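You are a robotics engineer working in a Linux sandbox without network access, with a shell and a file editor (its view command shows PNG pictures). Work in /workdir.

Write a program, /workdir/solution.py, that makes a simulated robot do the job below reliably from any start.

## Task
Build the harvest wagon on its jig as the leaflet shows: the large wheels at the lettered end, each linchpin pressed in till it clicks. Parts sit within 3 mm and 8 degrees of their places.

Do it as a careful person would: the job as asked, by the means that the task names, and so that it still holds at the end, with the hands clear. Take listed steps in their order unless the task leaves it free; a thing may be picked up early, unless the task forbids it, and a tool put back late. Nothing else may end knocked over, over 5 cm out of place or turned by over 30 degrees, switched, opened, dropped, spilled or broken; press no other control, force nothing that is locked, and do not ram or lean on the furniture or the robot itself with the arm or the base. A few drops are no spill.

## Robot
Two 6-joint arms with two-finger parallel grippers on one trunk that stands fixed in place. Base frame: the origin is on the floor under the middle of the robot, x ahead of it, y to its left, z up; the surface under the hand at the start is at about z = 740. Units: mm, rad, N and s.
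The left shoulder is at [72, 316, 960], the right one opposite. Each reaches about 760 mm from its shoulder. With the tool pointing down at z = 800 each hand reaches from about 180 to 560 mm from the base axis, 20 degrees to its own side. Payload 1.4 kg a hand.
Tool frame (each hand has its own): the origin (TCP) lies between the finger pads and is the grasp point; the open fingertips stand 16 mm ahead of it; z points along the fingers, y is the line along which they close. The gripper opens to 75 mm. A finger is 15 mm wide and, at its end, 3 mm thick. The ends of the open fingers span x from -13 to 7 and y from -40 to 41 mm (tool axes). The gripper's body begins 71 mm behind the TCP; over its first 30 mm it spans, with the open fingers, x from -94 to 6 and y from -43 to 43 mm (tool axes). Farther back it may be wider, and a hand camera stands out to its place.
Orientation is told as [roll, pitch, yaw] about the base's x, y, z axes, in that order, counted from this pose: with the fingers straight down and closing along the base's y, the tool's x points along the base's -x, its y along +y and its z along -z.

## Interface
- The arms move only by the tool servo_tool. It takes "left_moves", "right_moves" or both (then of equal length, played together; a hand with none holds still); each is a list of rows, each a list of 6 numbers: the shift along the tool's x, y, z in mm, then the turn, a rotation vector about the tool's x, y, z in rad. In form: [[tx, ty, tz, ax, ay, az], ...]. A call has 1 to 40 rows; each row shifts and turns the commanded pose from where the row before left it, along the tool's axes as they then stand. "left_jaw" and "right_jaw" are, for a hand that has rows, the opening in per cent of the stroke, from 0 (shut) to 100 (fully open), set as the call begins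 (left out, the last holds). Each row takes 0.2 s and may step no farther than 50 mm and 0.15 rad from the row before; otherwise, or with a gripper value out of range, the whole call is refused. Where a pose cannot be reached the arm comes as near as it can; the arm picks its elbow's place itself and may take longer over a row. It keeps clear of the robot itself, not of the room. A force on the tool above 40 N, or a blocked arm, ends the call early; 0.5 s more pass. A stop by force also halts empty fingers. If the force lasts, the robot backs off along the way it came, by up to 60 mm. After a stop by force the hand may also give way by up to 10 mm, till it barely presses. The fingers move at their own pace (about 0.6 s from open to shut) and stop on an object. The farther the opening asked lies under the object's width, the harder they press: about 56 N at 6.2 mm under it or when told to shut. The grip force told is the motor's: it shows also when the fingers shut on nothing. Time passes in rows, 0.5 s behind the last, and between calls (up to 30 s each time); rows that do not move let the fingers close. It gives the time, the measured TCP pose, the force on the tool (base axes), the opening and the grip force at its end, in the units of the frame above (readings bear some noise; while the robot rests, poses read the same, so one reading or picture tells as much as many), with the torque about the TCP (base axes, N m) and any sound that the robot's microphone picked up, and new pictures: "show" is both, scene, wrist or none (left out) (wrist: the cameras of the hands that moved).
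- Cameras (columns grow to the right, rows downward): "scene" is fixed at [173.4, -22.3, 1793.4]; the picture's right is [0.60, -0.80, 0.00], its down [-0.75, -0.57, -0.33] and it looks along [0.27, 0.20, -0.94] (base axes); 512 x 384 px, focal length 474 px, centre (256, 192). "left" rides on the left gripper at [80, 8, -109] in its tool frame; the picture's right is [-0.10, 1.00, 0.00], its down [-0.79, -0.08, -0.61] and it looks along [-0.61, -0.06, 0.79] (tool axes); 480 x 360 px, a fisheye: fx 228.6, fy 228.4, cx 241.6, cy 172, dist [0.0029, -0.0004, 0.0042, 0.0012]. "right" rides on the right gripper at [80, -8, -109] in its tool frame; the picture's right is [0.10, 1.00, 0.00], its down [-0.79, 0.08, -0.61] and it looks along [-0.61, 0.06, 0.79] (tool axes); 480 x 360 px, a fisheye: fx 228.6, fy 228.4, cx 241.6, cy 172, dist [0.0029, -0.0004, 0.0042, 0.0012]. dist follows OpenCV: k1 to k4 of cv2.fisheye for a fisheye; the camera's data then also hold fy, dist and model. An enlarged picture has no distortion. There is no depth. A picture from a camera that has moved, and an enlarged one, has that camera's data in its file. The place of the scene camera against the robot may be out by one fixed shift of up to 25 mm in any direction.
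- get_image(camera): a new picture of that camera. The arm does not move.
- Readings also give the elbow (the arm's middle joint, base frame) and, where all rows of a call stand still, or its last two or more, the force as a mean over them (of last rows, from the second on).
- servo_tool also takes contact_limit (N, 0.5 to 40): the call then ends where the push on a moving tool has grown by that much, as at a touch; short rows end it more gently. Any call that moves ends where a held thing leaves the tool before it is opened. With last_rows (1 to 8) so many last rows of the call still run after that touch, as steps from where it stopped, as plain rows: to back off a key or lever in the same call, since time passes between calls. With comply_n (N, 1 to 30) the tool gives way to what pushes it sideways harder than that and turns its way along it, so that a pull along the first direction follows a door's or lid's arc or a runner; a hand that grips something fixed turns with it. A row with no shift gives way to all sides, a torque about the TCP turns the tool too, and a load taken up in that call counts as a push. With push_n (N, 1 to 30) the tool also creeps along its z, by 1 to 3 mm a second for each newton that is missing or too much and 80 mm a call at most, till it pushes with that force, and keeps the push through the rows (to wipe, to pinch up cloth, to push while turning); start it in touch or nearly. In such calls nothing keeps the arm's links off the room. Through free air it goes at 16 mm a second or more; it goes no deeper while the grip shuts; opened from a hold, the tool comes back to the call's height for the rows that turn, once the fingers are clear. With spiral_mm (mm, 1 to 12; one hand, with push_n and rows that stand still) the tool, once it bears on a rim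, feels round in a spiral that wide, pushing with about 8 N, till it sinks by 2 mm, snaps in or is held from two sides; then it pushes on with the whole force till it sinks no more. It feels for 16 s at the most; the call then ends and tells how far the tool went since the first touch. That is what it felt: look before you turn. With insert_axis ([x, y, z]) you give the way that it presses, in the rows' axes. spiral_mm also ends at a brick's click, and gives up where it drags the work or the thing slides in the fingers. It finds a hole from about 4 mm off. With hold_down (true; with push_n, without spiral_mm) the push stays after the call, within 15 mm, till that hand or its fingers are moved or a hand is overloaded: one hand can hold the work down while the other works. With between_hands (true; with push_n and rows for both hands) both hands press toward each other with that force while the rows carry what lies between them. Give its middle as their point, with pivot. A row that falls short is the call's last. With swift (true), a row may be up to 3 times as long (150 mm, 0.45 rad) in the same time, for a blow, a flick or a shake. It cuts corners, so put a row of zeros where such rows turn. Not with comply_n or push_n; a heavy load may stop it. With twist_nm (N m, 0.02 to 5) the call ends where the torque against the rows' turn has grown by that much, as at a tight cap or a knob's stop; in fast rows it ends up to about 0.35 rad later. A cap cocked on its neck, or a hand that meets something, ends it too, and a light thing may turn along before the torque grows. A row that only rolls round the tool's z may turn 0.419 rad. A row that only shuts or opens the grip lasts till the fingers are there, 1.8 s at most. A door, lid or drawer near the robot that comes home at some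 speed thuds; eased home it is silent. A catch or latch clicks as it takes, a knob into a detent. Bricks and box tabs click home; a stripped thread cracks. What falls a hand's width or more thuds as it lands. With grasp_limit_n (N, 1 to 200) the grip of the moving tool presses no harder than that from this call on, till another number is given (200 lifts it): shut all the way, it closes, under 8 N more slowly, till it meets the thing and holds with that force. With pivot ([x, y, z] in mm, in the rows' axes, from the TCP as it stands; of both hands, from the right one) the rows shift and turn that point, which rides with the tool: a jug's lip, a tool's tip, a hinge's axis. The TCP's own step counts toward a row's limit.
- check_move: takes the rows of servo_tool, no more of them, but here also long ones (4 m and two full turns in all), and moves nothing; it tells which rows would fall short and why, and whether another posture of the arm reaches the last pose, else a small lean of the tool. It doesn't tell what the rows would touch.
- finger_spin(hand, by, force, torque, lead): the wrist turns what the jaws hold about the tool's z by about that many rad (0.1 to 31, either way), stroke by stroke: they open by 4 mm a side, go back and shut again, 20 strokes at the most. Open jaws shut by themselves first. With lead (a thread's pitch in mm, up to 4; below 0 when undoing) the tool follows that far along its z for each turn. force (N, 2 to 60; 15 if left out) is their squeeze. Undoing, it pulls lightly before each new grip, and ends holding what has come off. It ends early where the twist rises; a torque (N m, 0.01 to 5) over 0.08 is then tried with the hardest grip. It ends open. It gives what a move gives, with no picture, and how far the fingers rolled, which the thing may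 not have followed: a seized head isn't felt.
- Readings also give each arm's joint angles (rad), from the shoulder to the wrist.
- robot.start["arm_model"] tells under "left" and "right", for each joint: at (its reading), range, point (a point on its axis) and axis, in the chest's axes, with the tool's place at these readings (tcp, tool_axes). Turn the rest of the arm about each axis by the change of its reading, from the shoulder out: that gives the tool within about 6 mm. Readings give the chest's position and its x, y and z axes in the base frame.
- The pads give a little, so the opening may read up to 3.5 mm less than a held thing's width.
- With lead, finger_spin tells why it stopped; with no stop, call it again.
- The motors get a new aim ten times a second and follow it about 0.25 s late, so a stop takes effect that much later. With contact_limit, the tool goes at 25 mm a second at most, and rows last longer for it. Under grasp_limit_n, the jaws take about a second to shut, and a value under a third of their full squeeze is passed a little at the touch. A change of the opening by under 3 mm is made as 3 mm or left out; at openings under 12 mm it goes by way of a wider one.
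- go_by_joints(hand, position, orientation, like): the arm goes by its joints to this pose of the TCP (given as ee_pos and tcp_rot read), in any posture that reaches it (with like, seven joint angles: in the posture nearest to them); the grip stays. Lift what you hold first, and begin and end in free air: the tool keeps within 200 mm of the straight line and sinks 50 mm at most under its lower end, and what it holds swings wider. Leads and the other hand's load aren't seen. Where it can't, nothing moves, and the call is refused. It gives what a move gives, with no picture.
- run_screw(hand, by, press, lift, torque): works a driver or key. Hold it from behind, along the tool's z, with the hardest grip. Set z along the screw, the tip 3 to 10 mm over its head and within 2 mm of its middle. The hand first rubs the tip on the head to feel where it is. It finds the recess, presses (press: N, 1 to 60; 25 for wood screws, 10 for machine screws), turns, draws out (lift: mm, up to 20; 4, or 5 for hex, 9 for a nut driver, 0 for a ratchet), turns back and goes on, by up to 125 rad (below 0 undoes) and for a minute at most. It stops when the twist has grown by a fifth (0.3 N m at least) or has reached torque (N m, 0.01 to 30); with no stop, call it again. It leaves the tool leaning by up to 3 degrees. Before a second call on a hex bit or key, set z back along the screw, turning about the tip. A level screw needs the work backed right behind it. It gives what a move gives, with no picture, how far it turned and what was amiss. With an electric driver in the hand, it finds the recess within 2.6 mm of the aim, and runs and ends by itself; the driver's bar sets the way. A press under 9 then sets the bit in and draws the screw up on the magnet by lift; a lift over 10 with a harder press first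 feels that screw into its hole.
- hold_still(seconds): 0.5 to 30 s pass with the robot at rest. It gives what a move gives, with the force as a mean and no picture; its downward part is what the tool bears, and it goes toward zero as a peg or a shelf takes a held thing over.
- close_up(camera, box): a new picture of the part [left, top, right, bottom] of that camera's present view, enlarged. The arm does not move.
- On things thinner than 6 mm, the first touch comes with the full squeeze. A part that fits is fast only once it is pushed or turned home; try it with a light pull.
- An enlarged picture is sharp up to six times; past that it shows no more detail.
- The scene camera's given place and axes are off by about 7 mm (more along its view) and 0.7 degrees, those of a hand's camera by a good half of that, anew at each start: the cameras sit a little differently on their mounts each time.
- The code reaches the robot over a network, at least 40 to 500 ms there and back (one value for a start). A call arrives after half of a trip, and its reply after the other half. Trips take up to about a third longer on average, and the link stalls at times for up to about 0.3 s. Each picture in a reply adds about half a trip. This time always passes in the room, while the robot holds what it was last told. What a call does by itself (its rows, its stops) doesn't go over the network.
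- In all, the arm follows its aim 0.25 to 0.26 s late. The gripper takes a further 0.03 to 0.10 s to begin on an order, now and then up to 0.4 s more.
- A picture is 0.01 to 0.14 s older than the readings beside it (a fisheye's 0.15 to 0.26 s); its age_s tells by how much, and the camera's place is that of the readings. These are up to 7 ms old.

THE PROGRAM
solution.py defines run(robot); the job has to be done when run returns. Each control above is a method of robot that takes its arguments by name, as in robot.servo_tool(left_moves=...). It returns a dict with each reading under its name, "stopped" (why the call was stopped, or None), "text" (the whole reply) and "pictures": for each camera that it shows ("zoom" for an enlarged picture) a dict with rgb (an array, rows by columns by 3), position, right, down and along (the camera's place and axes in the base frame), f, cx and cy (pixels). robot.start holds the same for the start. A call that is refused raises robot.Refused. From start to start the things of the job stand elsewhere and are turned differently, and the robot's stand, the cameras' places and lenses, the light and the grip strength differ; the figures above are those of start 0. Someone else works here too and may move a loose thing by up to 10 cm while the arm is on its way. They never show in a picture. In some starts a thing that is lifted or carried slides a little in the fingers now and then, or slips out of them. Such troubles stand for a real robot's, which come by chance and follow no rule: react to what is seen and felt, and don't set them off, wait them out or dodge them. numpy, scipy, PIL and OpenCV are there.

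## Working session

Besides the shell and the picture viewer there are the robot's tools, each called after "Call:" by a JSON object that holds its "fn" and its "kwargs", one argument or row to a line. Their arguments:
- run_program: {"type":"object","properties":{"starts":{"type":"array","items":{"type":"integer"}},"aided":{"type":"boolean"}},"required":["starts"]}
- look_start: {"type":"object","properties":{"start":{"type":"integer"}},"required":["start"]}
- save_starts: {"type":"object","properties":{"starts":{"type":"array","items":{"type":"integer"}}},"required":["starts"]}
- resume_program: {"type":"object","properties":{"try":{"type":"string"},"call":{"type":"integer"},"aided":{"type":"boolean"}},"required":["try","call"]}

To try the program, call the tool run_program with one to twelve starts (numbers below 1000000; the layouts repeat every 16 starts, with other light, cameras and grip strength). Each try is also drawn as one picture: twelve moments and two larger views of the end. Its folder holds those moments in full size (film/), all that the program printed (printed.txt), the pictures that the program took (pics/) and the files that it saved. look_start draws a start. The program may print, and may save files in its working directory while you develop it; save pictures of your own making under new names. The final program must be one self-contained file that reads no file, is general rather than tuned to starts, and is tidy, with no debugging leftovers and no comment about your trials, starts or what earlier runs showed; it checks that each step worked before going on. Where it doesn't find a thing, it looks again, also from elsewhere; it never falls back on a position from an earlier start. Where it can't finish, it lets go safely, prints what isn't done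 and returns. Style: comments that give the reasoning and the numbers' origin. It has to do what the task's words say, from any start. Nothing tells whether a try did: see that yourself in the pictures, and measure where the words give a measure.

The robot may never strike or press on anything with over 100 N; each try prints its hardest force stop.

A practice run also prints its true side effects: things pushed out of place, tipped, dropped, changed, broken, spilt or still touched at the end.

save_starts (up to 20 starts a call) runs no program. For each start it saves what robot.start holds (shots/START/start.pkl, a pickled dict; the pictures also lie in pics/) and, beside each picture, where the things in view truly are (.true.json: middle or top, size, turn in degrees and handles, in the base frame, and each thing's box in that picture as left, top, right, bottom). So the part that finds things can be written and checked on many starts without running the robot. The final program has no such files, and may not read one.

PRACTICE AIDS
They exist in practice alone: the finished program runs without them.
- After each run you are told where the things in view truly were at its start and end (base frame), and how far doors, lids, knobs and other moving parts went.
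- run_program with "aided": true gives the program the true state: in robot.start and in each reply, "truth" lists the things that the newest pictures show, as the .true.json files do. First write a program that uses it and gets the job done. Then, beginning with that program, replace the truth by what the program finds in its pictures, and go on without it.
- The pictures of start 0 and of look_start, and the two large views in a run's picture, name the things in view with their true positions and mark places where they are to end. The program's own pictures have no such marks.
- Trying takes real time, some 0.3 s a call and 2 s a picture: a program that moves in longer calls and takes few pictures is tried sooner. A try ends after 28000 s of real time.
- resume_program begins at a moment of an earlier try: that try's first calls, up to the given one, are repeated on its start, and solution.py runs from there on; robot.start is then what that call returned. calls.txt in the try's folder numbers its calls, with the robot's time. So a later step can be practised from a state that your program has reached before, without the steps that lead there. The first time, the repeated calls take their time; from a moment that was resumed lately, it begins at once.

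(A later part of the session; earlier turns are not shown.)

```bash
cd /workdir; ls; ls src; wc -l src/*.py
```

```text
ba.py
build.py
cv.py
dev.py
devtail.py
e_cal.py
e_fr.py
e_jig.py
e_job.py
e_prep.py
exp_head.py
jl.py
lay.py
lg.sh
lm.py
mont.py
old
ov.py
pics
pk.py
runs
shots
solution.py
src
start0
t1.py
t2.py
t3.py
t3.sh
t4.py
t5.py
t6.py
t7.py
t8.py
truth.py
v
cell.py
hand.py
job.py
kin.py
parts.py
plan.py
vis.py
  238 src/cell.py
  230 src/hand.py
  228 src/job.py
  150 src/kin.py
  154 src/parts.py
  207 src/plan.py
  291 src/vis.py
 1498 total
```

```bash
cd /workdir/src; cat kin.py vis.py
```

```text
"""Builds the harvest wagon on its jig, in the leaflet's order: large wheels, their linchpins, small wheels, their
linchpins, pumpkin, stake sides.

The wagon fixes the world frame. Every part is a small solid model whose edges are fitted to the pictures, and the
fits of the wagon calibrate both arms. Grasps and paths are planned against these models; the last millimetres are
steered by the hand's camera, and each step is checked by eye, by touch or by ear. Units: mm, rad, N.
"""
import functools
import itertools

import cv2
import numpy as np
from scipy.spatial import ConvexHull
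from scipy.spatial.distance import cdist
from scipy.spatial.transform import Rotation


# ---------------------------------------------------------------------------------------------------- geometry

X, Y, Z = np.eye(3)
QUARTER = np.pi / 2
TABLE = 740.0                       # the table's top; the calibration takes up any difference
DOWN = np.diag([-1.0, 1.0, -1.0])   # the tool's axes at roll = pitch = yaw = 0


class Trouble(Exception):
    """A step did not go as planned; the caller looks again and tries anew."""


def length(v):
    return float(np.sqrt(np.dot(v, v)))


def unit(v):
    return np.asarray(v, float) / length(v)


def rot(v):
    angle = length(v)
    K = np.array([[0, -v[2], v[1]], [v[2], 0, -v[0]], [-v[1], v[0], 0]])
    if angle < 1e-9:
        return np.eye(3) + K
    return np.eye(3) + np.sin(angle) / angle * K + (1 - np.cos(angle)) / angle ** 2 * K @ K


def rotvec(R):
    return Rotation.from_matrix(R).as_rotvec()


def pose(R=np.eye(3), at=(0, 0, 0)):
    T = np.eye(4)
    T[:3, :3], T[:3, 3] = R, at
    return T


def shift(by):
    return pose(at=by)


def turn(axis, degrees):
    return pose(rot(axis * np.radians(degrees)))


def inv(T):
    return pose(T[:3, :3].T, -T[:3, :3].T @ T[:3, 3])


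def apply(T, points):
    """Points by one pose, or one point by a stack of poses."""
    return np.asarray(points, float) @ np.swapaxes(T[..., :3, :3], -1, -2) + T[..., :3, 3]


def motion(twist, centre):
    """The rigid motion that shifts `centre` by twist[:3] and turns about it by twist[3:]."""
    R = rot(twist[3:])
    return pose(R, centre + twist[:3] - R @ centre)


def twist_of(M, centre):
    return np.r_[apply(M, centre) - centre, rotvec(M[:3, :3])]


def between(A, B, mm, rad):
    """Poses on the straight way from A (left out) to B, at most mm and rad apart."""
    twist = twist_of(B @ inv(A), A[:3, 3])
    n = int(np.ceil(max(length(twist[:3]) / mm, length(twist[3:]) / rad, 1e-6)))
    return [motion(twist * (i + 1) / n, A[:3, 3]) @ A for i in range(n)]


def swing(a, b):
    """The shortest rotation that takes direction a to direction b."""
    axis = np.cross(a, b)
    return rot(axis / (length(axis) + 1e-12) * np.arctan2(length(axis), np.dot(a, b)))


# -------------------------------------------------------------------------------------------------- kinematics
# Link lengths and ranges are those of robot.start["arm_model"]. Its third joint is fixed and left out here.

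SHOULDER = {'left': np.array([60.0, 300.0, 960.0]), 'right': np.array([60.0, -300.0, 960.0])}
SENSE = {'left': np.array([-1, 1, 1, 1, -1, -1.0]), 'right': np.ones(6)}
UPPER_ARM, FOREARM, WRIST_LINK = 264.0, np.array([245.0, 0, 60]), 74.0
WRIST = np.array([44.0, 0, 166.3])  # from the wrist's centre to the TCP, in the tool's axes
# The ranges stop short of a straight elbow and of the wrist's two singular ends.
LOWEST = np.array([-1.9, -1.45, 0.42, -1.536, 0.25, -2.059])
HIGHEST = np.array([1.9, 2.0, 3.0, 1.536, 2.89, 2.059])


def chain(side, q):
    """A point on each joint's axis, the axes, and the tool's pose."""
    s = SENSE[side]
    R = rot(Z * q[0] * s[0])
    points, axes = [SHOULDER[side]], [Z * s[0]]
    for link, angle in (((20, 0, 0), q[1]), (UPPER_ARM * Z, q[2] - QUARTER), (FOREARM, q[3] - QUARTER)):
        points.append(points[-1] + R @ link)
        axes.append(R[:, 1])
        R = R @ rot(Y * angle)
    points += 2 * [points[-1] - WRIST_LINK * R[:, 2]]
    axes.append(-R[:, 0] * s[4])
    R = R @ rot(-X * s[4] * (q[4] - QUARTER))
    axes.append(-R[:, 2] * s[5])
    R = R @ rot(-Z * s[5] * q[5]) @ DOWN
    return np.array(points), np.array(axes), pose(R, points[-1] + R @ WRIST)


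def forward(side, q):
    return chain(side, q)[2]


def backward(side, T):
    """Joint angles (elbow up) for one pose or a stack of them; out of reach, the elbow comes out straight."""
    s = SENSE[side]
    x, y, z = np.moveaxis(T[..., :3, 3] - T[..., :3, :3] @ WRIST - SHOULDER[side], -1, 0)
    heading = np.arctan2(y, x)
    N, cos, sin = T[..., :3, :3] @ DOWN, np.cos(heading)[..., None], np.sin(heading)[..., None]
    ahead, across = cos * N[..., 0, :] + sin * N[..., 1, :], cos * N[..., 1, :] - sin * N[..., 0, :]
    pitch = np.arctan2(ahead[..., 2], N[..., 2, 2])
    roll = -np.arcsin(np.clip(across[..., 2], -1, 1))
    spin = np.arctan2(across[..., 0], across[..., 1])
    r, h = np.hypot(x, y) - 20 + WRIST_LINK * np.sin(pitch), z + WRIST_LINK * np.cos(pitch)
    fore = length(FOREARM)
    bend = np.arccos(np.clip((r * r + h * h - UPPER_ARM ** 2 - fore ** 2) / (2 * UPPER_ARM * fore), -1, 1))
    lift = np.arctan2(r, h) - np.arctan2(fore * np.sin(bend), UPPER_ARM + fore * np.cos(bend))
    elbow = bend + np.arctan2(FOREARM[2], FOREARM[0])
    flex = (pitch - lift - elbow + 2 * np.pi) % (2 * np.pi) - np.pi
    return np.stack([heading * s[0], lift, elbow, flex, QUARTER - roll * s[4], -spin * s[5]], -1)


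def room(q):
    """How far the joints are from the nearest end of their ranges."""
    return np.minimum(q - LOWEST, HIGHEST - q).min(-1)


# ------------------------------------------------------------------------------------------------ solid models

# The materials' colours in white light, as the cameras show them. No edge is sought beside 'unknown'.
COLOURS = dict(table=(150, 170, 145), red=(195, 62, 58), wood=(232, 195, 142), black=(56, 54, 58),
               white=(232, 226, 210), steel=(135, 133, 130), orange=(235, 125, 30), stem=(105, 70, 50),
               socket=(60, 16, 15), bore=(85, 55, 28), unknown=(150, 170, 145))
MATERIAL = {name: i for i, name in enumerate(COLOURS)}
RGB = np.array(list(COLOURS.values()), np.float32)
FAR = 30.0  # gaps wider than this are all the same to the planner


class Solid:
    """A convex lump: its planes serve for hiding and for distances, its edges for matching."""

    def __init__(self, points, material='unknown', weight=1.0):
        hull = ConvexHull(points)
        eq = hull.equations
        self.material, self.weight = MATERIAL[material], weight * (material != 'unknown')
        self.planes = eq[np.unique(np.round(eq, 4), axis=0, return_index=True)[1]]
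        self.triangles, self.corners = hull.points[hull.simplices], hull.points[hull.vertices]
        self.centre = self.corners.mean(0)
        self.radius = np.linalg.norm(self.corners - self.centre, axis=1).max()
        face, k = np.nonzero(hull.neighbors > np.arange(len(eq))[:, None])
        n1, n2 = eq[face, :3], eq[hull.neighbors[face, k], :3]
        bend = (n1 * n2).sum(1)
        real = bend < 0.99999
        self.a, self.b = (hull.points[hull.simplices[face, (k + i) % 3]][real] for i in (1, 2))
        self.n1, self.n2, self.crease = n1[real], n2[real], bend[real] < 0.8

    def skin(self, spacing):
        """Points all over the surface, about `spacing` apart, the corners among them."""
        points = [self.corners]
        for a, b, c in self.triangles:
            n = int(max(length(b - a), length(c - a), length(c - b)) / spacing * 1.5) + 1
            i, j = np.triu_indices(n + 1)
            points.append(a + np.outer(i, b - a) / n + np.outer(n - j, c - a) / n)
        points = np.vstack(points)
        return points[np.unique(np.round(points / spacing), axis=0, return_index=True)[1]]


class Shape(list):
    """Solids that move as one, with a ball round them all. A body is a (shape, pose) pair."""

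    def __init__(self, solids):
        super().__init__(solids)
        corners = np.vstack([s.corners for s in solids])
        self.centre = (corners.min(0) + corners.max(0)) / 2
        self.radius = np.linalg.norm(corners - self.centre, axis=1).max()


def box(x, y, z, *look):
    return Solid(list(itertools.product(x, y, z)), *look)


def lathe(profile, *look, place=np.eye(4), sides=32):
    """A turned shape about z from (height, radius) pairs; the polygon straddles the circle."""
    t = (np.arange(sides) + 0.5) * 2 * np.pi / sides
    ring = np.c_[np.cos(t), np.sin(t), 0 * t] * 2 / (1 + np.cos(np.pi / sides))
    return Solid(apply(place, np.vstack([ring * r + Z * h for h, r in profile])), *look)


def gap(balls, bodies):
    """The least distance between balls (rows of x, y, z, radius) and bodies; below zero they overlap."""
    least = FAR
    for shape, T in bodies:
        offset = balls[:, :3] - apply(T, shape.centre)
        near = balls[np.einsum('ij,ij->i', offset, offset) < (shape.radius + max(least, 0) + balls[:, 3]) ** 2]
        if not len(near):
            continue
        points = apply(inv(T), near[:, :3])
        for solid in shape:
            offset = points - solid.centre
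            i = np.einsum('ij,ij->i', offset, offset) < (solid.radius + max(least, 0) + near[:, 3]) ** 2
            if i.any():
                outside = (points[i] @ solid.planes[:, :3].T + solid.planes[:, 3]).max(1)
                least = min(least, (outside - near[i, 3]).min())
    return least


def carried(T, balls):
    return np.c_[apply(T, balls[:, :3]), balls[:, 3]]


def cast(bodies, eye, rays, floor=TABLE):
    """Distance, material and upward share of the normal where each ray from `eye` first meets something."""
    depth = np.where(rays[:, 2] < -1e-3, (floor - eye[2]) / np.minimum(rays[:, 2], -1e-3), 1e5)
    material, up = np.zeros(len(rays), int), np.ones(len(rays))

    def grazing(ball, origin, directions):
        v = ball.centre - origin
        return np.nonzero(v @ v - np.maximum(directions @ v, 0) ** 2 < ball.radius ** 2)[0]

    for shape, T in bodies:
        origin, directions = apply(inv(T), eye), rays @ T[:3, :3]
        if not len(grazing(shape, origin, directions)):
            continue
        for s in shape:
            near = grazing(s, origin, directions)
            if not len(near):
                continue
            slope = directions[near] @ s.planes[:, :3].T
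            t = -(s.planes[:, :3] @ origin + s.planes[:, 3]) / np.where(np.abs(slope) < 1e-9, 1e-9, slope)
            entries = np.where(slope < 0, t, -1e9)
            face, entry = entries.argmax(1), entries.max(1)
            hit = (entry < np.where(slope < 0, 1e9, t).min(1)) & (entry > 0) & (entry < depth[near])
            i = near[hit]
            depth[i], material[i], up[i] = entry[hit], s.material, s.planes[face[hit], :3] @ T[2, :3]
    return depth, material, up


# ---------------------------------------------------------------------------------- fitting models to pictures

def features(rgb):
    """Log brightness and two log colour ratios: exposure and colour cast only shift them."""
    r, g, b = np.moveaxis(np.log(rgb.astype(np.float32) + 14), -1, 0)
    return np.stack([0.17 * (r + g + b), 1.8 * (r - g), 0.9 * (g - b)], -1)


class Picture:
    """One picture with its lens. `told` is the camera's pose as given, `camera` the one believed."""

    def __init__(self, data, camera=None):
        self.colour = np.ascontiguousarray(data['rgb'], np.float32)
        self.size = np.array(self.colour.shape[1::-1])
        self.f = np.array([data['f'], data.get('fy', data['f'])])
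        self.c = np.array([data['cx'], data['cy']]) - 0.5   # array indices count from the first pixel's middle
        self.fisheye = data.get('model') == 'fisheye'
        if self.fisheye:
            self.angle = np.linspace(0, 2.0, 400)
            self.bent = self.angle * np.polyval(np.r_[data['dist'][::-1], 1], self.angle ** 2)
        axes = Rotation.from_matrix(np.array([data['right'], data['down'], data['along']]).T).as_matrix()
        self.told = pose(axes, data['position'])
        self.camera = self.told if camera is None else camera

    def project(self, points):
        p = (np.atleast_2d(points) - self.camera[:3, 3]) @ self.camera[:3, :3]
        if self.fisheye:
            r = np.hypot(p[:, 0], p[:, 1]) + 1e-9
            scale = np.interp(np.arctan2(r, p[:, 2]), self.angle, self.bent) / r
        else:
            scale = 1 / np.maximum(p[:, 2], 1.0)
        return self.c + self.f * p[:, :2] * scale[:, None]

    def rays(self, pixels):
        m = (np.atleast_2d(pixels) - self.c) / self.f
        r = np.hypot(m[:, 0], m[:, 1]) + 1e-9
        t = np.interp(r, self.bent, self.angle) if self.fisheye else np.arctan(r)
        return np.c_[m * (np.sin(t) / r)[:, None], np.cos(t)] @ self.camera[:3, :3].T

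    def scale(self, point):
        """Pixels for a millimetre at that point."""
        return self.f[0] / length(point - self.camera[:3, 3])

    def inside(self, pixels, margin=3):
        ok = ((pixels >= margin) & (pixels < self.size - margin)).all(-1)
        if self.fisheye:  # the lens's circle of light fades out at about one focal length from the middle
            ok &= np.linalg.norm(pixels - self.c, axis=-1) < self.f[0]
        return ok

    def sample(self, pixels, image=None):
        pixels = np.asarray(pixels, np.float32)
        return cv2.remap(self.colour if image is None else image, pixels[..., 0], pixels[..., 1], cv2.INTER_LINEAR,
                         borderMode=cv2.BORDER_REPLICATE)


def likeness(found, expected):
    """0 to 1: how well a colour step in a picture agrees with the expected one, in kind and in size."""
    dot = np.maximum((found * expected).sum(-1), 0)
    size = (expected ** 2).sum(-1)
    return np.tanh(2.2 * dot / size) * dot ** 2 / (size * (found ** 2).sum(-1) + 1e-6)


class Outline:
    """Points on the visible edges of some bodies, each with the colour step to expect there."""

    def __init__(self, picture, bodies, others, spacing):
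        self.picture = picture
        eye = picture.camera[:3, 3]
        A, B, weight = [], [], []
        for shape, T in bodies:
            origin = apply(inv(T), eye)
            for s in shape:
                if s.weight:
                    front1, front2 = (((origin - s.a) * n).sum(1) > 0 for n in (s.n1, s.n2))
                    use = (front1 != front2) | (front1 & s.crease)
                    A.append(apply(T, s.a[use]))
                    B.append(apply(T, s.b[use]))
                    weight.append(np.full(use.sum(), s.weight))
        A, B, weight = np.vstack(A), np.vstack(B), np.concatenate(weight)
        spans = np.minimum(np.linalg.norm(picture.project(A) - picture.project(B), axis=1), 2000)
        ends = np.cumsum(spans)
        at = np.arange(spacing / 2, spans.sum() - 1e-6, spacing)
        edge = np.searchsorted(ends, at)
        P = B[edge] + (A - B)[edge] * ((ends[edge] - at) / spans[edge])[:, None]
        uv = picture.project(P)
        ok = picture.inside(uv) & ((P - eye) @ picture.camera[:3, 2] > 10)
        edge, P, uv = edge[ok], P[ok], uv[ok]
        tangent = picture.project(P + 1e-3 * (B - A)[edge]) - uv
        normal = tangent[:, ::-1] * (1, -1) / (np.linalg.norm(tangent, axis=1)[:, None] + 1e-12)
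        probes = picture.rays(np.vstack([uv + k * normal for k in (0, -1.2, 1.2, -2.5, 2.5)]))
        depth, material, up = (v.reshape(5, -1) for v in cast(list(bodies) + list(others), eye, probes))
        # The light comes from above, so upright faces are the darker ones.
        shaded = RGB[material[1:3]] * (0.7 + 0.3 * np.maximum(up[1:3], -0.3))[..., None]
        step = np.diff(features(shaded), axis=0)[0]
        size, distance = np.linalg.norm(step, axis=1), np.linalg.norm(P - eye, axis=1)
        ok = (depth[0] > distance - 0.4) & (size > 0.12) & (material != MATERIAL['unknown']).all(0)
        # An edge right beside another one can't be told from it.
        ok &= (depth[1:].min(0) > distance - 25) & (material[1] == material[3]) & (material[2] == material[4])
        self.points, self.pixels, self.normal, self.step = P[ok], uv[ok], normal[ok], step[ok]
        self.weight = (weight[edge] * np.where(material[1] == material[2], 0.3, 1) * np.minimum(size / 0.4, 1))[ok]

    def best_shift(self, reach):
        """The shift of the whole outline, within `reach` pixels, that agrees best; and how well it does."""
        grain = max(1.0, reach / 12)
        image = self.picture.colour if grain < 1.5 else cv2.GaussianBlur(self.picture.colour, (0, 0), 0.6 * grain)
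        k = np.arange(-int(reach / grain), int(reach / grain) + 1) * grain
        shifts = np.stack(np.meshgrid(k, k), -1).reshape(-1, 2)
        i = np.arange(0, len(self.pixels), len(self.pixels) // 150 + 1)
        at, across = self.pixels[i, None] + shifts, self.normal[i, None] * (0.8 + 0.7 * grain)
        found = features(self.picture.sample(at + across, image)) - features(self.picture.sample(at - across, image))
        score = self.weight[i] @ (likeness(found, self.step[i, None]) * self.picture.inside(at))
        best = np.argmax(score * (1 - 0.1 * (shifts ** 2).sum(1) / reach ** 2))
        return shifts[best], score[best] / self.weight[i].sum()

    def match(self, pixels, reach):
        """Seeks each point's edge along its normal: where it lies (`found`) and how `sure` that is."""
        s = np.arange(-reach - 3, reach + 3.1, 0.5)
        line = pixels[:, None] + s[:, None] * self.normal[:, None]
        along = self.normal[:, None, ::-1] * (1, -1)
        rgb = sum(self.picture.sample(line + k * along) for k in (-1.2, 0, 1.2)) / 3
        F = features(rgb)
        mid = np.arange(6, len(s) - 6)
        like = likeness(F[:, mid + 3] - F[:, mid - 3], self.step[:, None])
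        sharp = np.maximum(((F[:, mid + 1] - F[:, mid - 1]) * self.step[:, None]).sum(-1), 0)
        sharp /= sharp.max(1, initial=1e-6)[:, None]
        best = np.argmax(like * (0.6 + 0.4 * sharp) * (1 - 0.35 * (s[mid] / (reach + 0.5)) ** 2), 1)
        rows = np.arange(len(pixels))
        # Ratios lean toward the darker side, so the edge itself is placed by the plain colours.
        window = rgb[rows[:, None], mid[best][:, None] + np.arange(-6, 7)]
        slope = ((window[:, 2:] - window[:, :-2]) * (window[:, 10] - window[:, 2])[:, None]).sum(-1)
        slope = np.maximum(slope[:, 1:-1] - 0.4 * np.maximum(slope[:, 2:9].max(1), 0)[:, None], 0) + 1e-9
        place = s[mid[best]] + 0.5 * (slope @ np.arange(-4, 5)) / slope.sum(1)
        self.found = pixels + place[:, None] * self.normal
        self.sure = like[rows, best] * self.picture.inside(pixels)


class Fit:
    """Shifts and turns bodies as one, about `centre`, till their edges lie on those in the pictures.

    spread: how far off they may be, three shifts and three turns along `axes`. search: how far to look for them
    (mm). Gives `motion`, its `covariance`, the `agreement` (the share of the outline that was found) and `count`
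    (how many points of it).
    """

    def __init__(self, pictures, bodies, others, centre, spread, axes=np.eye(3), search=0.0, rounds=(5, 3, 1.5)):
        self.motion, self.agreement, self.count, self.expected = np.eye(4), 0.0, 0, 0
        basis = np.kron(np.eye(2), axes) * spread
        self.covariance = basis @ basis.T
        radius = max(shape.radius for shape, _ in bodies)
        x = np.zeros(6)
        for n, reach in enumerate(rounds):
            now = [(shape, self.motion @ T) for shape, T in bodies]
            lines = [Outline(p, now, others, np.clip(radius * p.scale(centre) / 12, 1.5, 4)) for p in pictures]
            self.lines = lines = [line for line in lines if len(line.points) >= 5]
            if not lines:
                return
            for line in lines:
                far = search * line.picture.scale(centre) if n == 0 else 0
                line.match(line.pixels + (line.best_shift(far)[0] if far > 2 else 0), reach)
                line.home = apply(inv(self.motion), line.points)

            def misses(x):
                M = motion(basis @ x, centre)
                return np.concatenate([((line.picture.project(apply(M, line.home)) - line.found) * line.normal).sum(1)
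                                       for line in lines])

            weight, sure = (np.concatenate([getattr(line, k) for line in lines]) for k in ('weight', 'sure'))
            r = misses(x)
            for soft in (max(4 * reach, np.abs(r).mean() * 2), reach, 0.5 * reach, max(0.25 * reach, 0.5)):
                J = np.array([misses(x + d) - r for d in 1e-3 * np.eye(6)]).T * 1e3
                # Neighbouring points err alike, so each counts as if it were good to 1.5 px only.
                w = weight * sure * (sure > 0.15) / (1 + (r / soft) ** 2) ** 2 / 1.5 ** 2
                normal = J.T @ (J * w[:, None]) + np.eye(6)
                x -= np.linalg.solve(normal, J.T @ (w * r) + x)
                r = misses(x)
            self.motion = motion(basis @ x, centre)
        good = (np.abs(r) < 1.2) & (sure > 0.25)
        self.agreement, self.count, self.expected = weight @ good / weight.sum(), int(good.sum()), len(good)
        self.covariance = basis @ np.linalg.inv(normal) @ basis.T
```

```bash
cd /workdir/src; cat parts.py hand.py
```

```text
# --------------------------------------------------------------------------------------------------- the parts
# All sizes were measured in enlarged pictures of the kit and of the gripper.

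BED_TOP, AXLE_RADIUS, AXLE_END, PIN_HOLE = 68.0, 4.5, 85.7, 76.5
AXLES = {'large wheel': (-62.0, 36.0), 'small wheel': (62.0, 30.0)}  # x and z; the lettered end is at -x
BOLSTER, HUB = 44.8, 12.0                                            # half their lengths along the axle
WHEEL_HOME = 57.5                                                    # the middle of the hub's play on the axle
SOCKETS = (30.0, 37.0)
ON_AXLE = turn(X, -90)                                               # lays z along the wagon's y


def wagon_shape():
    """The origin is on the table under the peg; x points to the headboard."""
    solids = [box((-95, 95), (-45, 45), (54, BED_TOP), 'red'), box((87, 95), (-45, 45), (67, 108), 'red'),
              lathe([(67, 4), (81.3, 4), (82.5, 2.8)], 'wood', sides=16),
              box((-53, 53), (-22, 22), (0, 40), 'wood', 0), box((-53, 53), (-21, 21), (40, 50)),       # jig
              box((-12, 12), (-52, 52), (0, 4)),                                                        # its feet
              box((90, 149), (-5, 5), (36, 44)), box((141, 149), (-20, 20), (36, 44)),                  # tongue
              box((-95.1, -94), (-38, 38), (55.5, 66.5))]                                               # letters
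    t = np.linspace(0, 2 * np.pi, 16, endpoint=False)
    for (x, z), s in itertools.product(AXLES.values(), (1, -1)):
        solids.append(lathe([(s * 40, AXLE_RADIUS), (s * (AXLE_END - 1), AXLE_RADIUS), (s * AXLE_END, 3.5)], 'wood',
                            place=shift((x, 0, z)) @ ON_AXLE, sides=24))
        rim = np.c_[1.8 * np.cos(t), s * PIN_HOLE + 1.8 * np.sin(t), np.sqrt(4.56 ** 2 - (1.8 * np.cos(t)) ** 2)]
        solids.append(Solid(np.vstack([rim, rim * (1, 1, 0)]) + (x, 0, z), 'bore', 3))
    solids += [box((x - 7, x + 7), (-BOLSTER, BOLSTER), (z - 8, 63), 'wood', 0.5) for x, z in AXLES.values()]
    solids += [box((x - 4.3, x + 4.3), (y - 4.3, y + 4.3), (67, BED_TOP + 0.02), 'socket')
               for x, y in itertools.product(*((-v, v) for v in SOCKETS))]
    return Shape(solids)


WAGON = wagon_shape()

# The gripper, a little larger than life. A finger is a wedge, given by sections: z, x from, x to, thickness.
WEDGE = [(16, -3.8, 7, 2.3), (4, -14, 7.3, 4.4), (-22, -37, 7.5, 11.5), (-66, -76, 8, 28)]
FINGERS = {s: Shape([Solid([(x, s * y, z) for z, x0, x1, thick in pair for x in (x0, x1) for y in (0, thick)])
                     for pair in zip(WEDGE, WEDGE[1:])]) for s in (1, -1)}
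PALM = Shape([box((-94, 7), (-44, 44), (-101, -68)),
              lathe([(-175, 33), (-100, 33)], place=shift(-44 * X), sides=10),                  # motor
              box((-20, 70), (-16, 16), (-135, -105)),                                          # camera's stalk
              Solid(apply(pose(rot(-0.66 * Y), (80, 0, -109)), box((-16, 16), (-25, 25), (-30, 3)).corners))])
# The last 12 mm of each finger as its own camera sees them; they tell where that camera sits.
TIPS = {s: Shape([Solid([(x, s * y, z) for x, z, thick in ((5.5, 16, 1.7), (-3.6, 16, 2), (6.5, 15, 2), (7, 3, 4.6),
                                                          (-14.8, 3, 4.2)) for y in (0, thick)], 'black'),
                  box((-16, 8), (-s, 6 * s), (-20, 3.5))]) for s in (1, -1)}
PINCH = 10.0  # things are held this far ahead of the TCP, where the pads reach 6 mm beyond them on all sides


def as_balls(shape, spacings, radii):
    return np.vstack([np.insert(solid.skin(spacing), 3, radius, 1)
                      for solid, spacing, radius in zip(shape, spacings, radii)])


# Only the fingertips are steered by eye, so the parts farther back get a wider berth.
FINGER_BALLS = {s: as_balls(FINGERS[s], (3, 5, 9), (0, 0.7, 2)) for s in (1, -1)}
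PALM_BALLS = as_balls(PALM, (13, 25, 20, 10), (3, 6, 4, 2))


def gripper(T, opening, fingers=FINGERS):
    return [(fingers[s], T @ shift(s * opening / 2 * Y)) for s in (1, -1)] + [(PALM, T)]


def gripper_balls(opening):
    return np.vstack([FINGER_BALLS[s] + (0, s * opening / 2, 0, 0) for s in (1, -1)] + [PALM_BALLS])


class Grasp:
    """A tool pose in a part's frame: the spot `pad` (x, z) of the pads closes on `point`, where it is `width` wide."""

    def __init__(self, point, attitude, width, cost, pad=(0, PINCH)):
        self.point, self.width, self.cost = np.array(point, float), width, cost
        self.tool = shift(point) @ attitude @ shift((-pad[0], 0, -pad[1]))
        # The openings for coming in and for letting go; below 12 mm the fingers would first swing wider.
        self.opening, self.release = max(width + 7, 12.5), max(width + 4, 12.5)


class Kind:
    """A sort of thing: its shape, the turns that leave it alike, and the ways to hold it."""

    def __init__(self, name, solids, grasps=(), spins=1, flip=None):
        self.name, self.shape, self.round = name, Shape(solids), spins > 2
        self.balls = as_balls(solids, [max(3, self.shape.radius / 8)] * len(solids), [0] * len(solids))
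        alike = [turn(Z, 360 * i / spins) for i in range(spins)]
        self.alike = np.array(alike + ([T @ flip for T in alike] if flip is not None else []))
        self.grasps = [g for g in grasps if gap(carried(g.tool, gripper_balls(g.opening)), [(self.shape, np.eye(4))]) > 1.5]

    def nose(self, T, way):
        """The point of its axis that leads when the thing goes that way from this pose."""
        ahead = np.sign(way @ T[:3, 2])
        return Z * ahead * (self.balls[:, 2] * ahead).max()


def from_above(lean, roll=0):
    """The tool's attitude when it closes along y and comes down z, leaning about y and rolled about x (degrees)."""
    return turn(X, roll) @ turn(Y, lean) @ pose(DOWN)


def wheel_kind(name, R):
    """The axis is z. Held across its tread it can go all the way home; by its faces it can be reached from afar."""
    solids = [lathe([(-4.4, R - 0.6), (-3.8, R), (3.8, R), (4.4, R - 0.6)], 'black', sides=40),
              lathe([(-4.43, R - 1.85), (4.43, R - 1.85)], 'white', sides=40),
              lathe([(-4.46, R - 6), (4.46, R - 6)], sides=20),                                 # web and spokes
              lathe([(-HUB, 9), (HUB, 9)], 'white', sides=24)]
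    grasps = [Grasp(0 * X, from_above(90 + a), 2 * R, abs(a) / 60 + (z - 10) / 10, (0, z))
              for a in range(-90, 91, 15) for z in (10, 12.5)]
    grasps += [Grasp((R - 5) * X, turn(X, 90) @ from_above(90 + a), 8.8, 1 + abs(a) / 60, (0, 11)) for a in range(-60, 61, 15)]
    return Kind(name, solids, grasps, 48, turn(X, 180))


def pin_kind():
    """The origin is under the head. The shaft serves to lend it to the other hand."""
    solids = [lathe([(0, 3.7), (1.8, 5.5), (12, 5.5), (15, 3.5)], 'black', sides=24),
              lathe([(-13, 0.6), (-11, 1.6), (0.5, 1.6)], 'steel', sides=12)]
    grasps = [Grasp(z * Z, from_above(a), width, cost + abs(a) / 150, (1.5, 13))
              for z, width, cost, leans in ((7.5, 11, 0, range(-135, 136, 15)), (11, 11, 0.2, range(-135, 136, 15)),
                                            (-9, 3.2, 0, range(60, 301, 15))) for a in (np.array(leans) + 180) % 360 - 180]
    return Kind('linchpin', solids, grasps, 48)


def pumpkin_kind():
    """Eight lobes, whose grooves are 8 per cent deep, and a stem."""
    profile = [(0, 17), (5.5, 23.9), (20.5, 27.1), (33.5, 23.8), (38.2, 18)]
    t = np.radians(np.linspace(-22.5, 22.5, 7))
    arc = np.c_[np.cos(t), np.sin(t), 0 * t] * (0.92 + 0.08 * np.cos(4 * t))[:, None]
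    lobe = np.vstack([np.vstack([r * arc, 0 * Z]) + z * Z for z, r in profile])
    solids = [Solid(apply(turn(Z, a), lobe), 'orange') for a in range(0, 360, 45)]
    solids.append(lathe([(38, 4.5), (52, 2.9)], 'stem', sides=12))
    grasps = [Grasp((20.5 + abs(roll) / 10) * Z, from_above(a, roll), 54, abs(a) / 90 + abs(roll) / 20, (0, 8 + abs(roll) / 10))
              for a in range(-60, 61, 10) for roll in (0, -15, 15, -30, 30)]
    return Kind('pumpkin', solids, grasps, 48)


def side_kind():
    """The origin is midway between the stakes' feet; x runs along the rails."""
    solids = [box((-77.8, 77.8), (-4.35, 4.35), z, 'white') for z in ((13.4, 25.4), (37.7, 50))]
    solids += [box((x - 4, x + 4), (-3.9, 3.9), (0, 53), 'wood') for x in (-SOCKETS[0], SOCKETS[0])]
    grasps = [Grasp((x, 0, 43.5), from_above(a), 8.7, abs(a) / 90 + abs(x) / 25)
              for x in (0, -15, 15, -45, 45) for a in range(-60, 61, 10)]
    return Kind('stake side', solids, grasps, 2)


LARGE, SMALL = wheel_kind('large wheel', 27.9), wheel_kind('small wheel', 21.9)
PIN, PUMPKIN, SIDE = pin_kind(), pumpkin_kind(), side_kind()
RACK = Kind('rack', [box((-100, 100), (-50, 50), (0, 16), 'wood')])
BLOCK = Kind('pin block', [box((-85, 85), (-20, 20), (0, 16), 'wood')])
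BLOCK_HOLES = [shift((x, 0, 16)) for x in (-63, -21, 21, 63)]


def rack_places(mirror):
    """Where a rack holds its parts. The two racks are mirror images."""
    return {LARGE: shift((-58, -30 * mirror, 34.5)) @ ON_AXLE, SMALL: shift((52, -30 * mirror, 28.5)) @ ON_AXLE,
            SIDE: shift((0, 30 * mirror, 3))}


# ---------------------------------------------------------------------------------------------------- the arms

STIFFNESS = np.array([80, 80, 80, 10, 10, 10.0])      # N m/rad, from the joints' lag when pressing on the table
DITHER = np.array([10, 15, 17, 15, 13, 10]) / 1000    # rad; about twice the lag that friction leaves
SIGNS = np.array(list(itertools.product((1,), *5 * [(1, -1)])))
HAND_MASS_CENTRE = np.array([-44.0, 0, -90])
# An arm's errors in rad: six joint offsets, six sags for a metre of the hand's lever, three tilts of the camera.
# The sags are those of this kind of arm, measured by its camera; the calibration refines all fifteen.
USUAL_ERRORS = np.r_[np.zeros(6), 0, 0.026, 0.005, 0.058, 0.058, 0, np.zeros(3)]
ERROR_SPREAD = np.r_[np.full(6, 0.04), 1e-4, 0.012, 0.012, 0.03, 0.03, 1e-4, np.full(3, 0.008)]
LINK_RADIUS = 42.0
KNOB = np.array([1.15 * unit(v) for v in itertools.product((-1, 0, 1), repeat=3) if any(v)])   # holds a unit ball


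class Eye:
    """A camera where it stands now. Its pictures hold for as long as nothing moves."""

    def __init__(self, robot, name, camera):
        self.robot, self.name = robot, name
        self.lens = Picture(robot.start['pictures'][name], camera)

    def sees(self, point):
        return self.lens.inside(self.lens.project(point), 10)[0]

    def wide(self):
        return Picture(self.robot.get_image(camera=self.name)['pictures'][self.name], self.lens.camera)

    def zoom(self, point, size):
        """An enlarged picture, `size` mm across at that point; beyond six times it would show no more."""
        lens = self.lens
        width = np.clip(size * lens.scale(point), lens.size[0] / 6, 240)
        half = np.array([width, width if lens.fisheye else 0.75 * width]) / 2
        middle = np.clip(lens.project(point)[0], half, lens.size - half)
        reply = self.robot.close_up(camera=self.name, box=[int(v) for v in np.r_[middle - half, middle + half]])
        return Picture(reply['pictures']['zoom'], lens.camera)


class Hand:
    """One arm with its gripper and camera. `q` are the joints as read, `tool` is where the TCP truly is."""

    def __init__(self, cell, side):
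        self.cell, self.robot, self.side = cell, cell.robot, side
        self.errors = USUAL_ERRORS
        self.trim = np.eye(4)            # what the last look added to that; it holds near where it was taken
        self.held = self.grip = None     # the thing in the fingers and its pose in the tool's frame
        self.grasp = None
        self.read(self.robot.start)
        self.rest()
        self.seat = inv(forward(side, self.q)) @ Picture(self.robot.start['pictures'][side]).told

    def read(self, reply):
        def value(name):
            return reply[f'{self.side}_{name}']

        R = Rotation.from_euler('xyz', value('tcp_rot')).as_matrix() @ DOWN
        self.q = backward(self.side, pose(R, value('ee_pos')))
        self.opening, self.force = value('opening'), np.array(value('ft_force'))

    def rest(self):
        """At the start and after a stop the robot's commanded pose is the measured one."""
        self.aim, self.lead, self.command = self.q, np.zeros(6), forward(self.side, self.q)

    # ---- where it is

    def levers(self, q):
        points, axes, T = chain(self.side, q)
        return (np.cross(apply(T, HAND_MASS_CENTRE) - points, -Z) * axes).sum(1) / 1000

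    def bend(self, q):
        """By how much the true joint angles differ from the readings q."""
        return self.errors[:6] + self.errors[6:12] * self.levers(q)

    def tool_at(self, q):
        return self.trim @ self.cell.base @ forward(self.side, q + self.bend(q))

    @property
    def tool(self):
        return self.tool_at(self.q)

    @property
    def mount(self):
        """The camera's pose on the tool. It is tilted about the fingertips, which so keep their place in its view."""
        return motion(np.r_[0, 0, 0, self.errors[12:]], PINCH * Z) @ self.seat

    def joints_for(self, T):
        """The readings at which the tool truly has this pose. For a stack of poses the sag is taken as it is now."""
        q = backward(self.side, inv(self.trim @ self.cell.base) @ T)
        return q - self.bend(q - self.errors[:6] if q.ndim == 1 else self.q)

    def jacobian(self, q, centre):
        """The twist about `centre` for a radian of each joint."""
        points, axes, _ = chain(self.side, q)
        return np.c_[np.cross(axes, centre - points), axes].T

    def links(self, q):
        """The ends of the upper arm, of the forearm and of the roll motor, which sticks out ahead of the wrist."""
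        points, axes, _ = chain(self.side, q + self.bend(self.q))
        motor = points[4] - 70 * axes[4] * SENSE[self.side][4]
        return apply(self.cell.base, [points[1:3], points[2:4], [points[4], motor]])

    def balls(self, q, opening):
        """The gripper and the links beyond the elbow, as the planner tests them against the room."""
        centres = np.vstack([np.linspace(*ends, n) for ends, n in zip(self.links(q)[1:], (8, 3))])
        return np.vstack([carried(self.tool_at(q), gripper_balls(opening)), np.insert(centres, 3, LINK_RADIUS, 1)])

    def bodies(self, q=None):
        q = self.q if q is None else q
        links = Shape([Solid((ends[:, None] + LINK_RADIUS * KNOB).reshape(-1, 3)) for ends in self.links(q)])
        return gripper(self.tool_at(q), self.opening) + [(links, np.eye(4))]

    def eye(self):
        return Eye(self.robot, self.side, self.tool @ self.mount)

    def view_fingertips(self):
        return Eye(self.robot, self.side, self.seat).zoom(PINCH * Z, 110)

    def place_camera(self, pictures):
        """Corrects the camera's place on the hand by pictures of the open fingertips. Tells whether they were seen."""
        fit = Fit(pictures, gripper(np.eye(4), self.opening, TIPS)[:2], [], PINCH * Z, (4, 4, 4, 0.003, 0.003, 0.003),
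                  search=8, rounds=(8, 5, 3, 2))
        if fit.agreement > 0.6:
            self.seat = inv(fit.motion) @ self.seat
        return fit.agreement > 0.6

    def correct(self, by):
        """Takes in that the hand truly lies this motion away from where it was believed to be."""
        self.trim = by @ self.trim
        self.carry()

    def carry(self):
        if self.held:
            self.held.pose = self.tool @ self.grip

    def hold(self, thing, grasp, tool):
        """Closing centres the thing and squares it to the pads, so it lies much as planned."""
        self.held, self.grasp, self.grip = thing, grasp, inv(tool)
        self.point = apply(tool @ inv(grasp.tool), grasp.point)
        self.nominal = tool  #D
        self.carry()

    # ---- how it moves

    def play(self, aims, opening=None, **options):
        """Sends the joints' aims as rows of servo_tool. Gives the reply; a stop or a shortfall is Trouble."""
        rows = []
        for q in aims:
            for T in between(self.command, forward(self.side, q), 49, 0.149):   # a row's limits: 50 mm, 0.15 rad
                # The robot takes rows to 0.1 mm; rounding them here keeps count of its commanded pose.
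                step = inv(self.command) @ T
                by, about = step[:3, 3].round(1), rotvec(step[:3, :3]).round(4)
                rows.append([*by.tolist(), *about.tolist()])
                self.command = self.command @ pose(rot(about), by)
        if opening is not None:
            options[f'{self.side}_jaw'] = float(np.clip(opening / 0.75, 0, 100))
        for i in range(0, len(rows), 40):
            reply = self.robot.servo_tool(**{f'{self.side}_moves': rows[i:i + 40]}, **options)
            self.cell.read(reply)
            if reply['stopped'] or 'out of reach' in reply['text']:
                self.rest()
                raise Trouble(f"the {self.side} arm stopped: {reply['stopped'] or 'out of reach'}")
        self.aim = aims[-1]
        return reply

    def jaws(self, opening, **options):
        """Three still rows give the fingers their 0.6 s."""
        return self.play([self.aim] * 3, opening, **options)

    def follow(self, joints, opening=None):
        """Goes through these readings in turn, at about 200 mm/s."""
        aims = [self.aim]
        for q in joints:
            start, goal = aims[-1], q + self.lead
            way = length(forward(self.side, goal)[:3, 3] - forward(self.side, start)[:3, 3])
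            aims += list(np.linspace(start, goal, int(max(way / 35, np.abs(goal - start).max() / 0.11)) + 2)[1:])
            aims.append(goal)   # a still row, so that the corner isn't cut
        self.play(aims[1:], opening)

    def line(self, poses, step):
        """The aims for straight ways through these poses, `step` mm a row."""
        way = [self.tool]
        for T in poses:
            way += between(way[-1], T, step, step / 100)
        joints = [self.joints_for(T) for T in way[1:]]
        if room(np.array(joints)).min() < -0.05:
            raise Trouble(f'the {self.side} arm cannot reach that far')
        return [q + self.lead for q in joints]

    def glide(self, *poses, step=10, opening=None):
        return self.play(self.line(poses, step), opening)

    def dither(self):
        """A swing of every joint, with the signs that move the fingertips least."""
        J = self.jacobian(self.q, apply(forward(self.side, self.q), PINCH * Z))[:3]
        return min(DITHER * SIGNS, key=lambda swing_: length(J @ swing_))

    def shake(self, before=(), size=1.0):
        """Friction lets the joints stick up to 10 mrad short; a fading shake leaves each in the middle of that band."""
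        aim, dither, n = before[-1] if len(before) else self.aim, size * self.dither(), 2 * int(8 * size)
        self.play(list(before) + [aim + dither * (1 - i / n) * (-1) ** i for i in range(n + 1)])

    def settle(self, T, within=1.3, size=1.0):
        """Goes there as exactly as the readings allow; a third of what is still missing is added to the aim's lead."""
        aims, goal = self.line([T], 10), self.joints_for(T)
        for _ in range(2):
            self.shake(aims, size)
            self.lead = np.clip(self.lead + 0.35 * (goal - self.q), -0.04, 0.04)
            say('      settle', apply(self.tool, PINCH * Z) - apply(T, PINCH * Z), 'lead', (self.lead * 1e3).round(1))  #D
            if length(apply(self.tool, PINCH * Z) - apply(T, PINCH * Z)) < within:
                break
            aims = [goal + self.lead]

    def creep(self, T, step):
        """Goes straight there, `step` mm a row, shaking lightly all the way so that chamfers can guide the part."""
        aims, dither = self.line([T], step), 0.5 * self.dither()
        self.shake([q + dither * (-1) ** i for i, q in enumerate(aims[:-1])] + aims[-1:], 0.5)

    def relax(self):
        """Takes all push off: the aim returns to where the joints are."""
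        self.shake(list(np.linspace(self.aim, self.q + self.lead, 4)[1:]), 0.4)

    def press(self, point, force):
        """Bears on `point` with this force vector: each joint's aim leads by just the torque that it takes.

        Shifting the aim straight ahead instead would twist the soft wrist as well. Gives the reply.
        """
        torque = force @ self.jacobian(self.q, point)[:3] / 1000
        goal = self.q + self.lead + torque / STIFFNESS
        return self.play(list(np.linspace(self.aim, goal, int(np.abs(goal - self.aim).max() / 0.04) + 2)[1:]))
```

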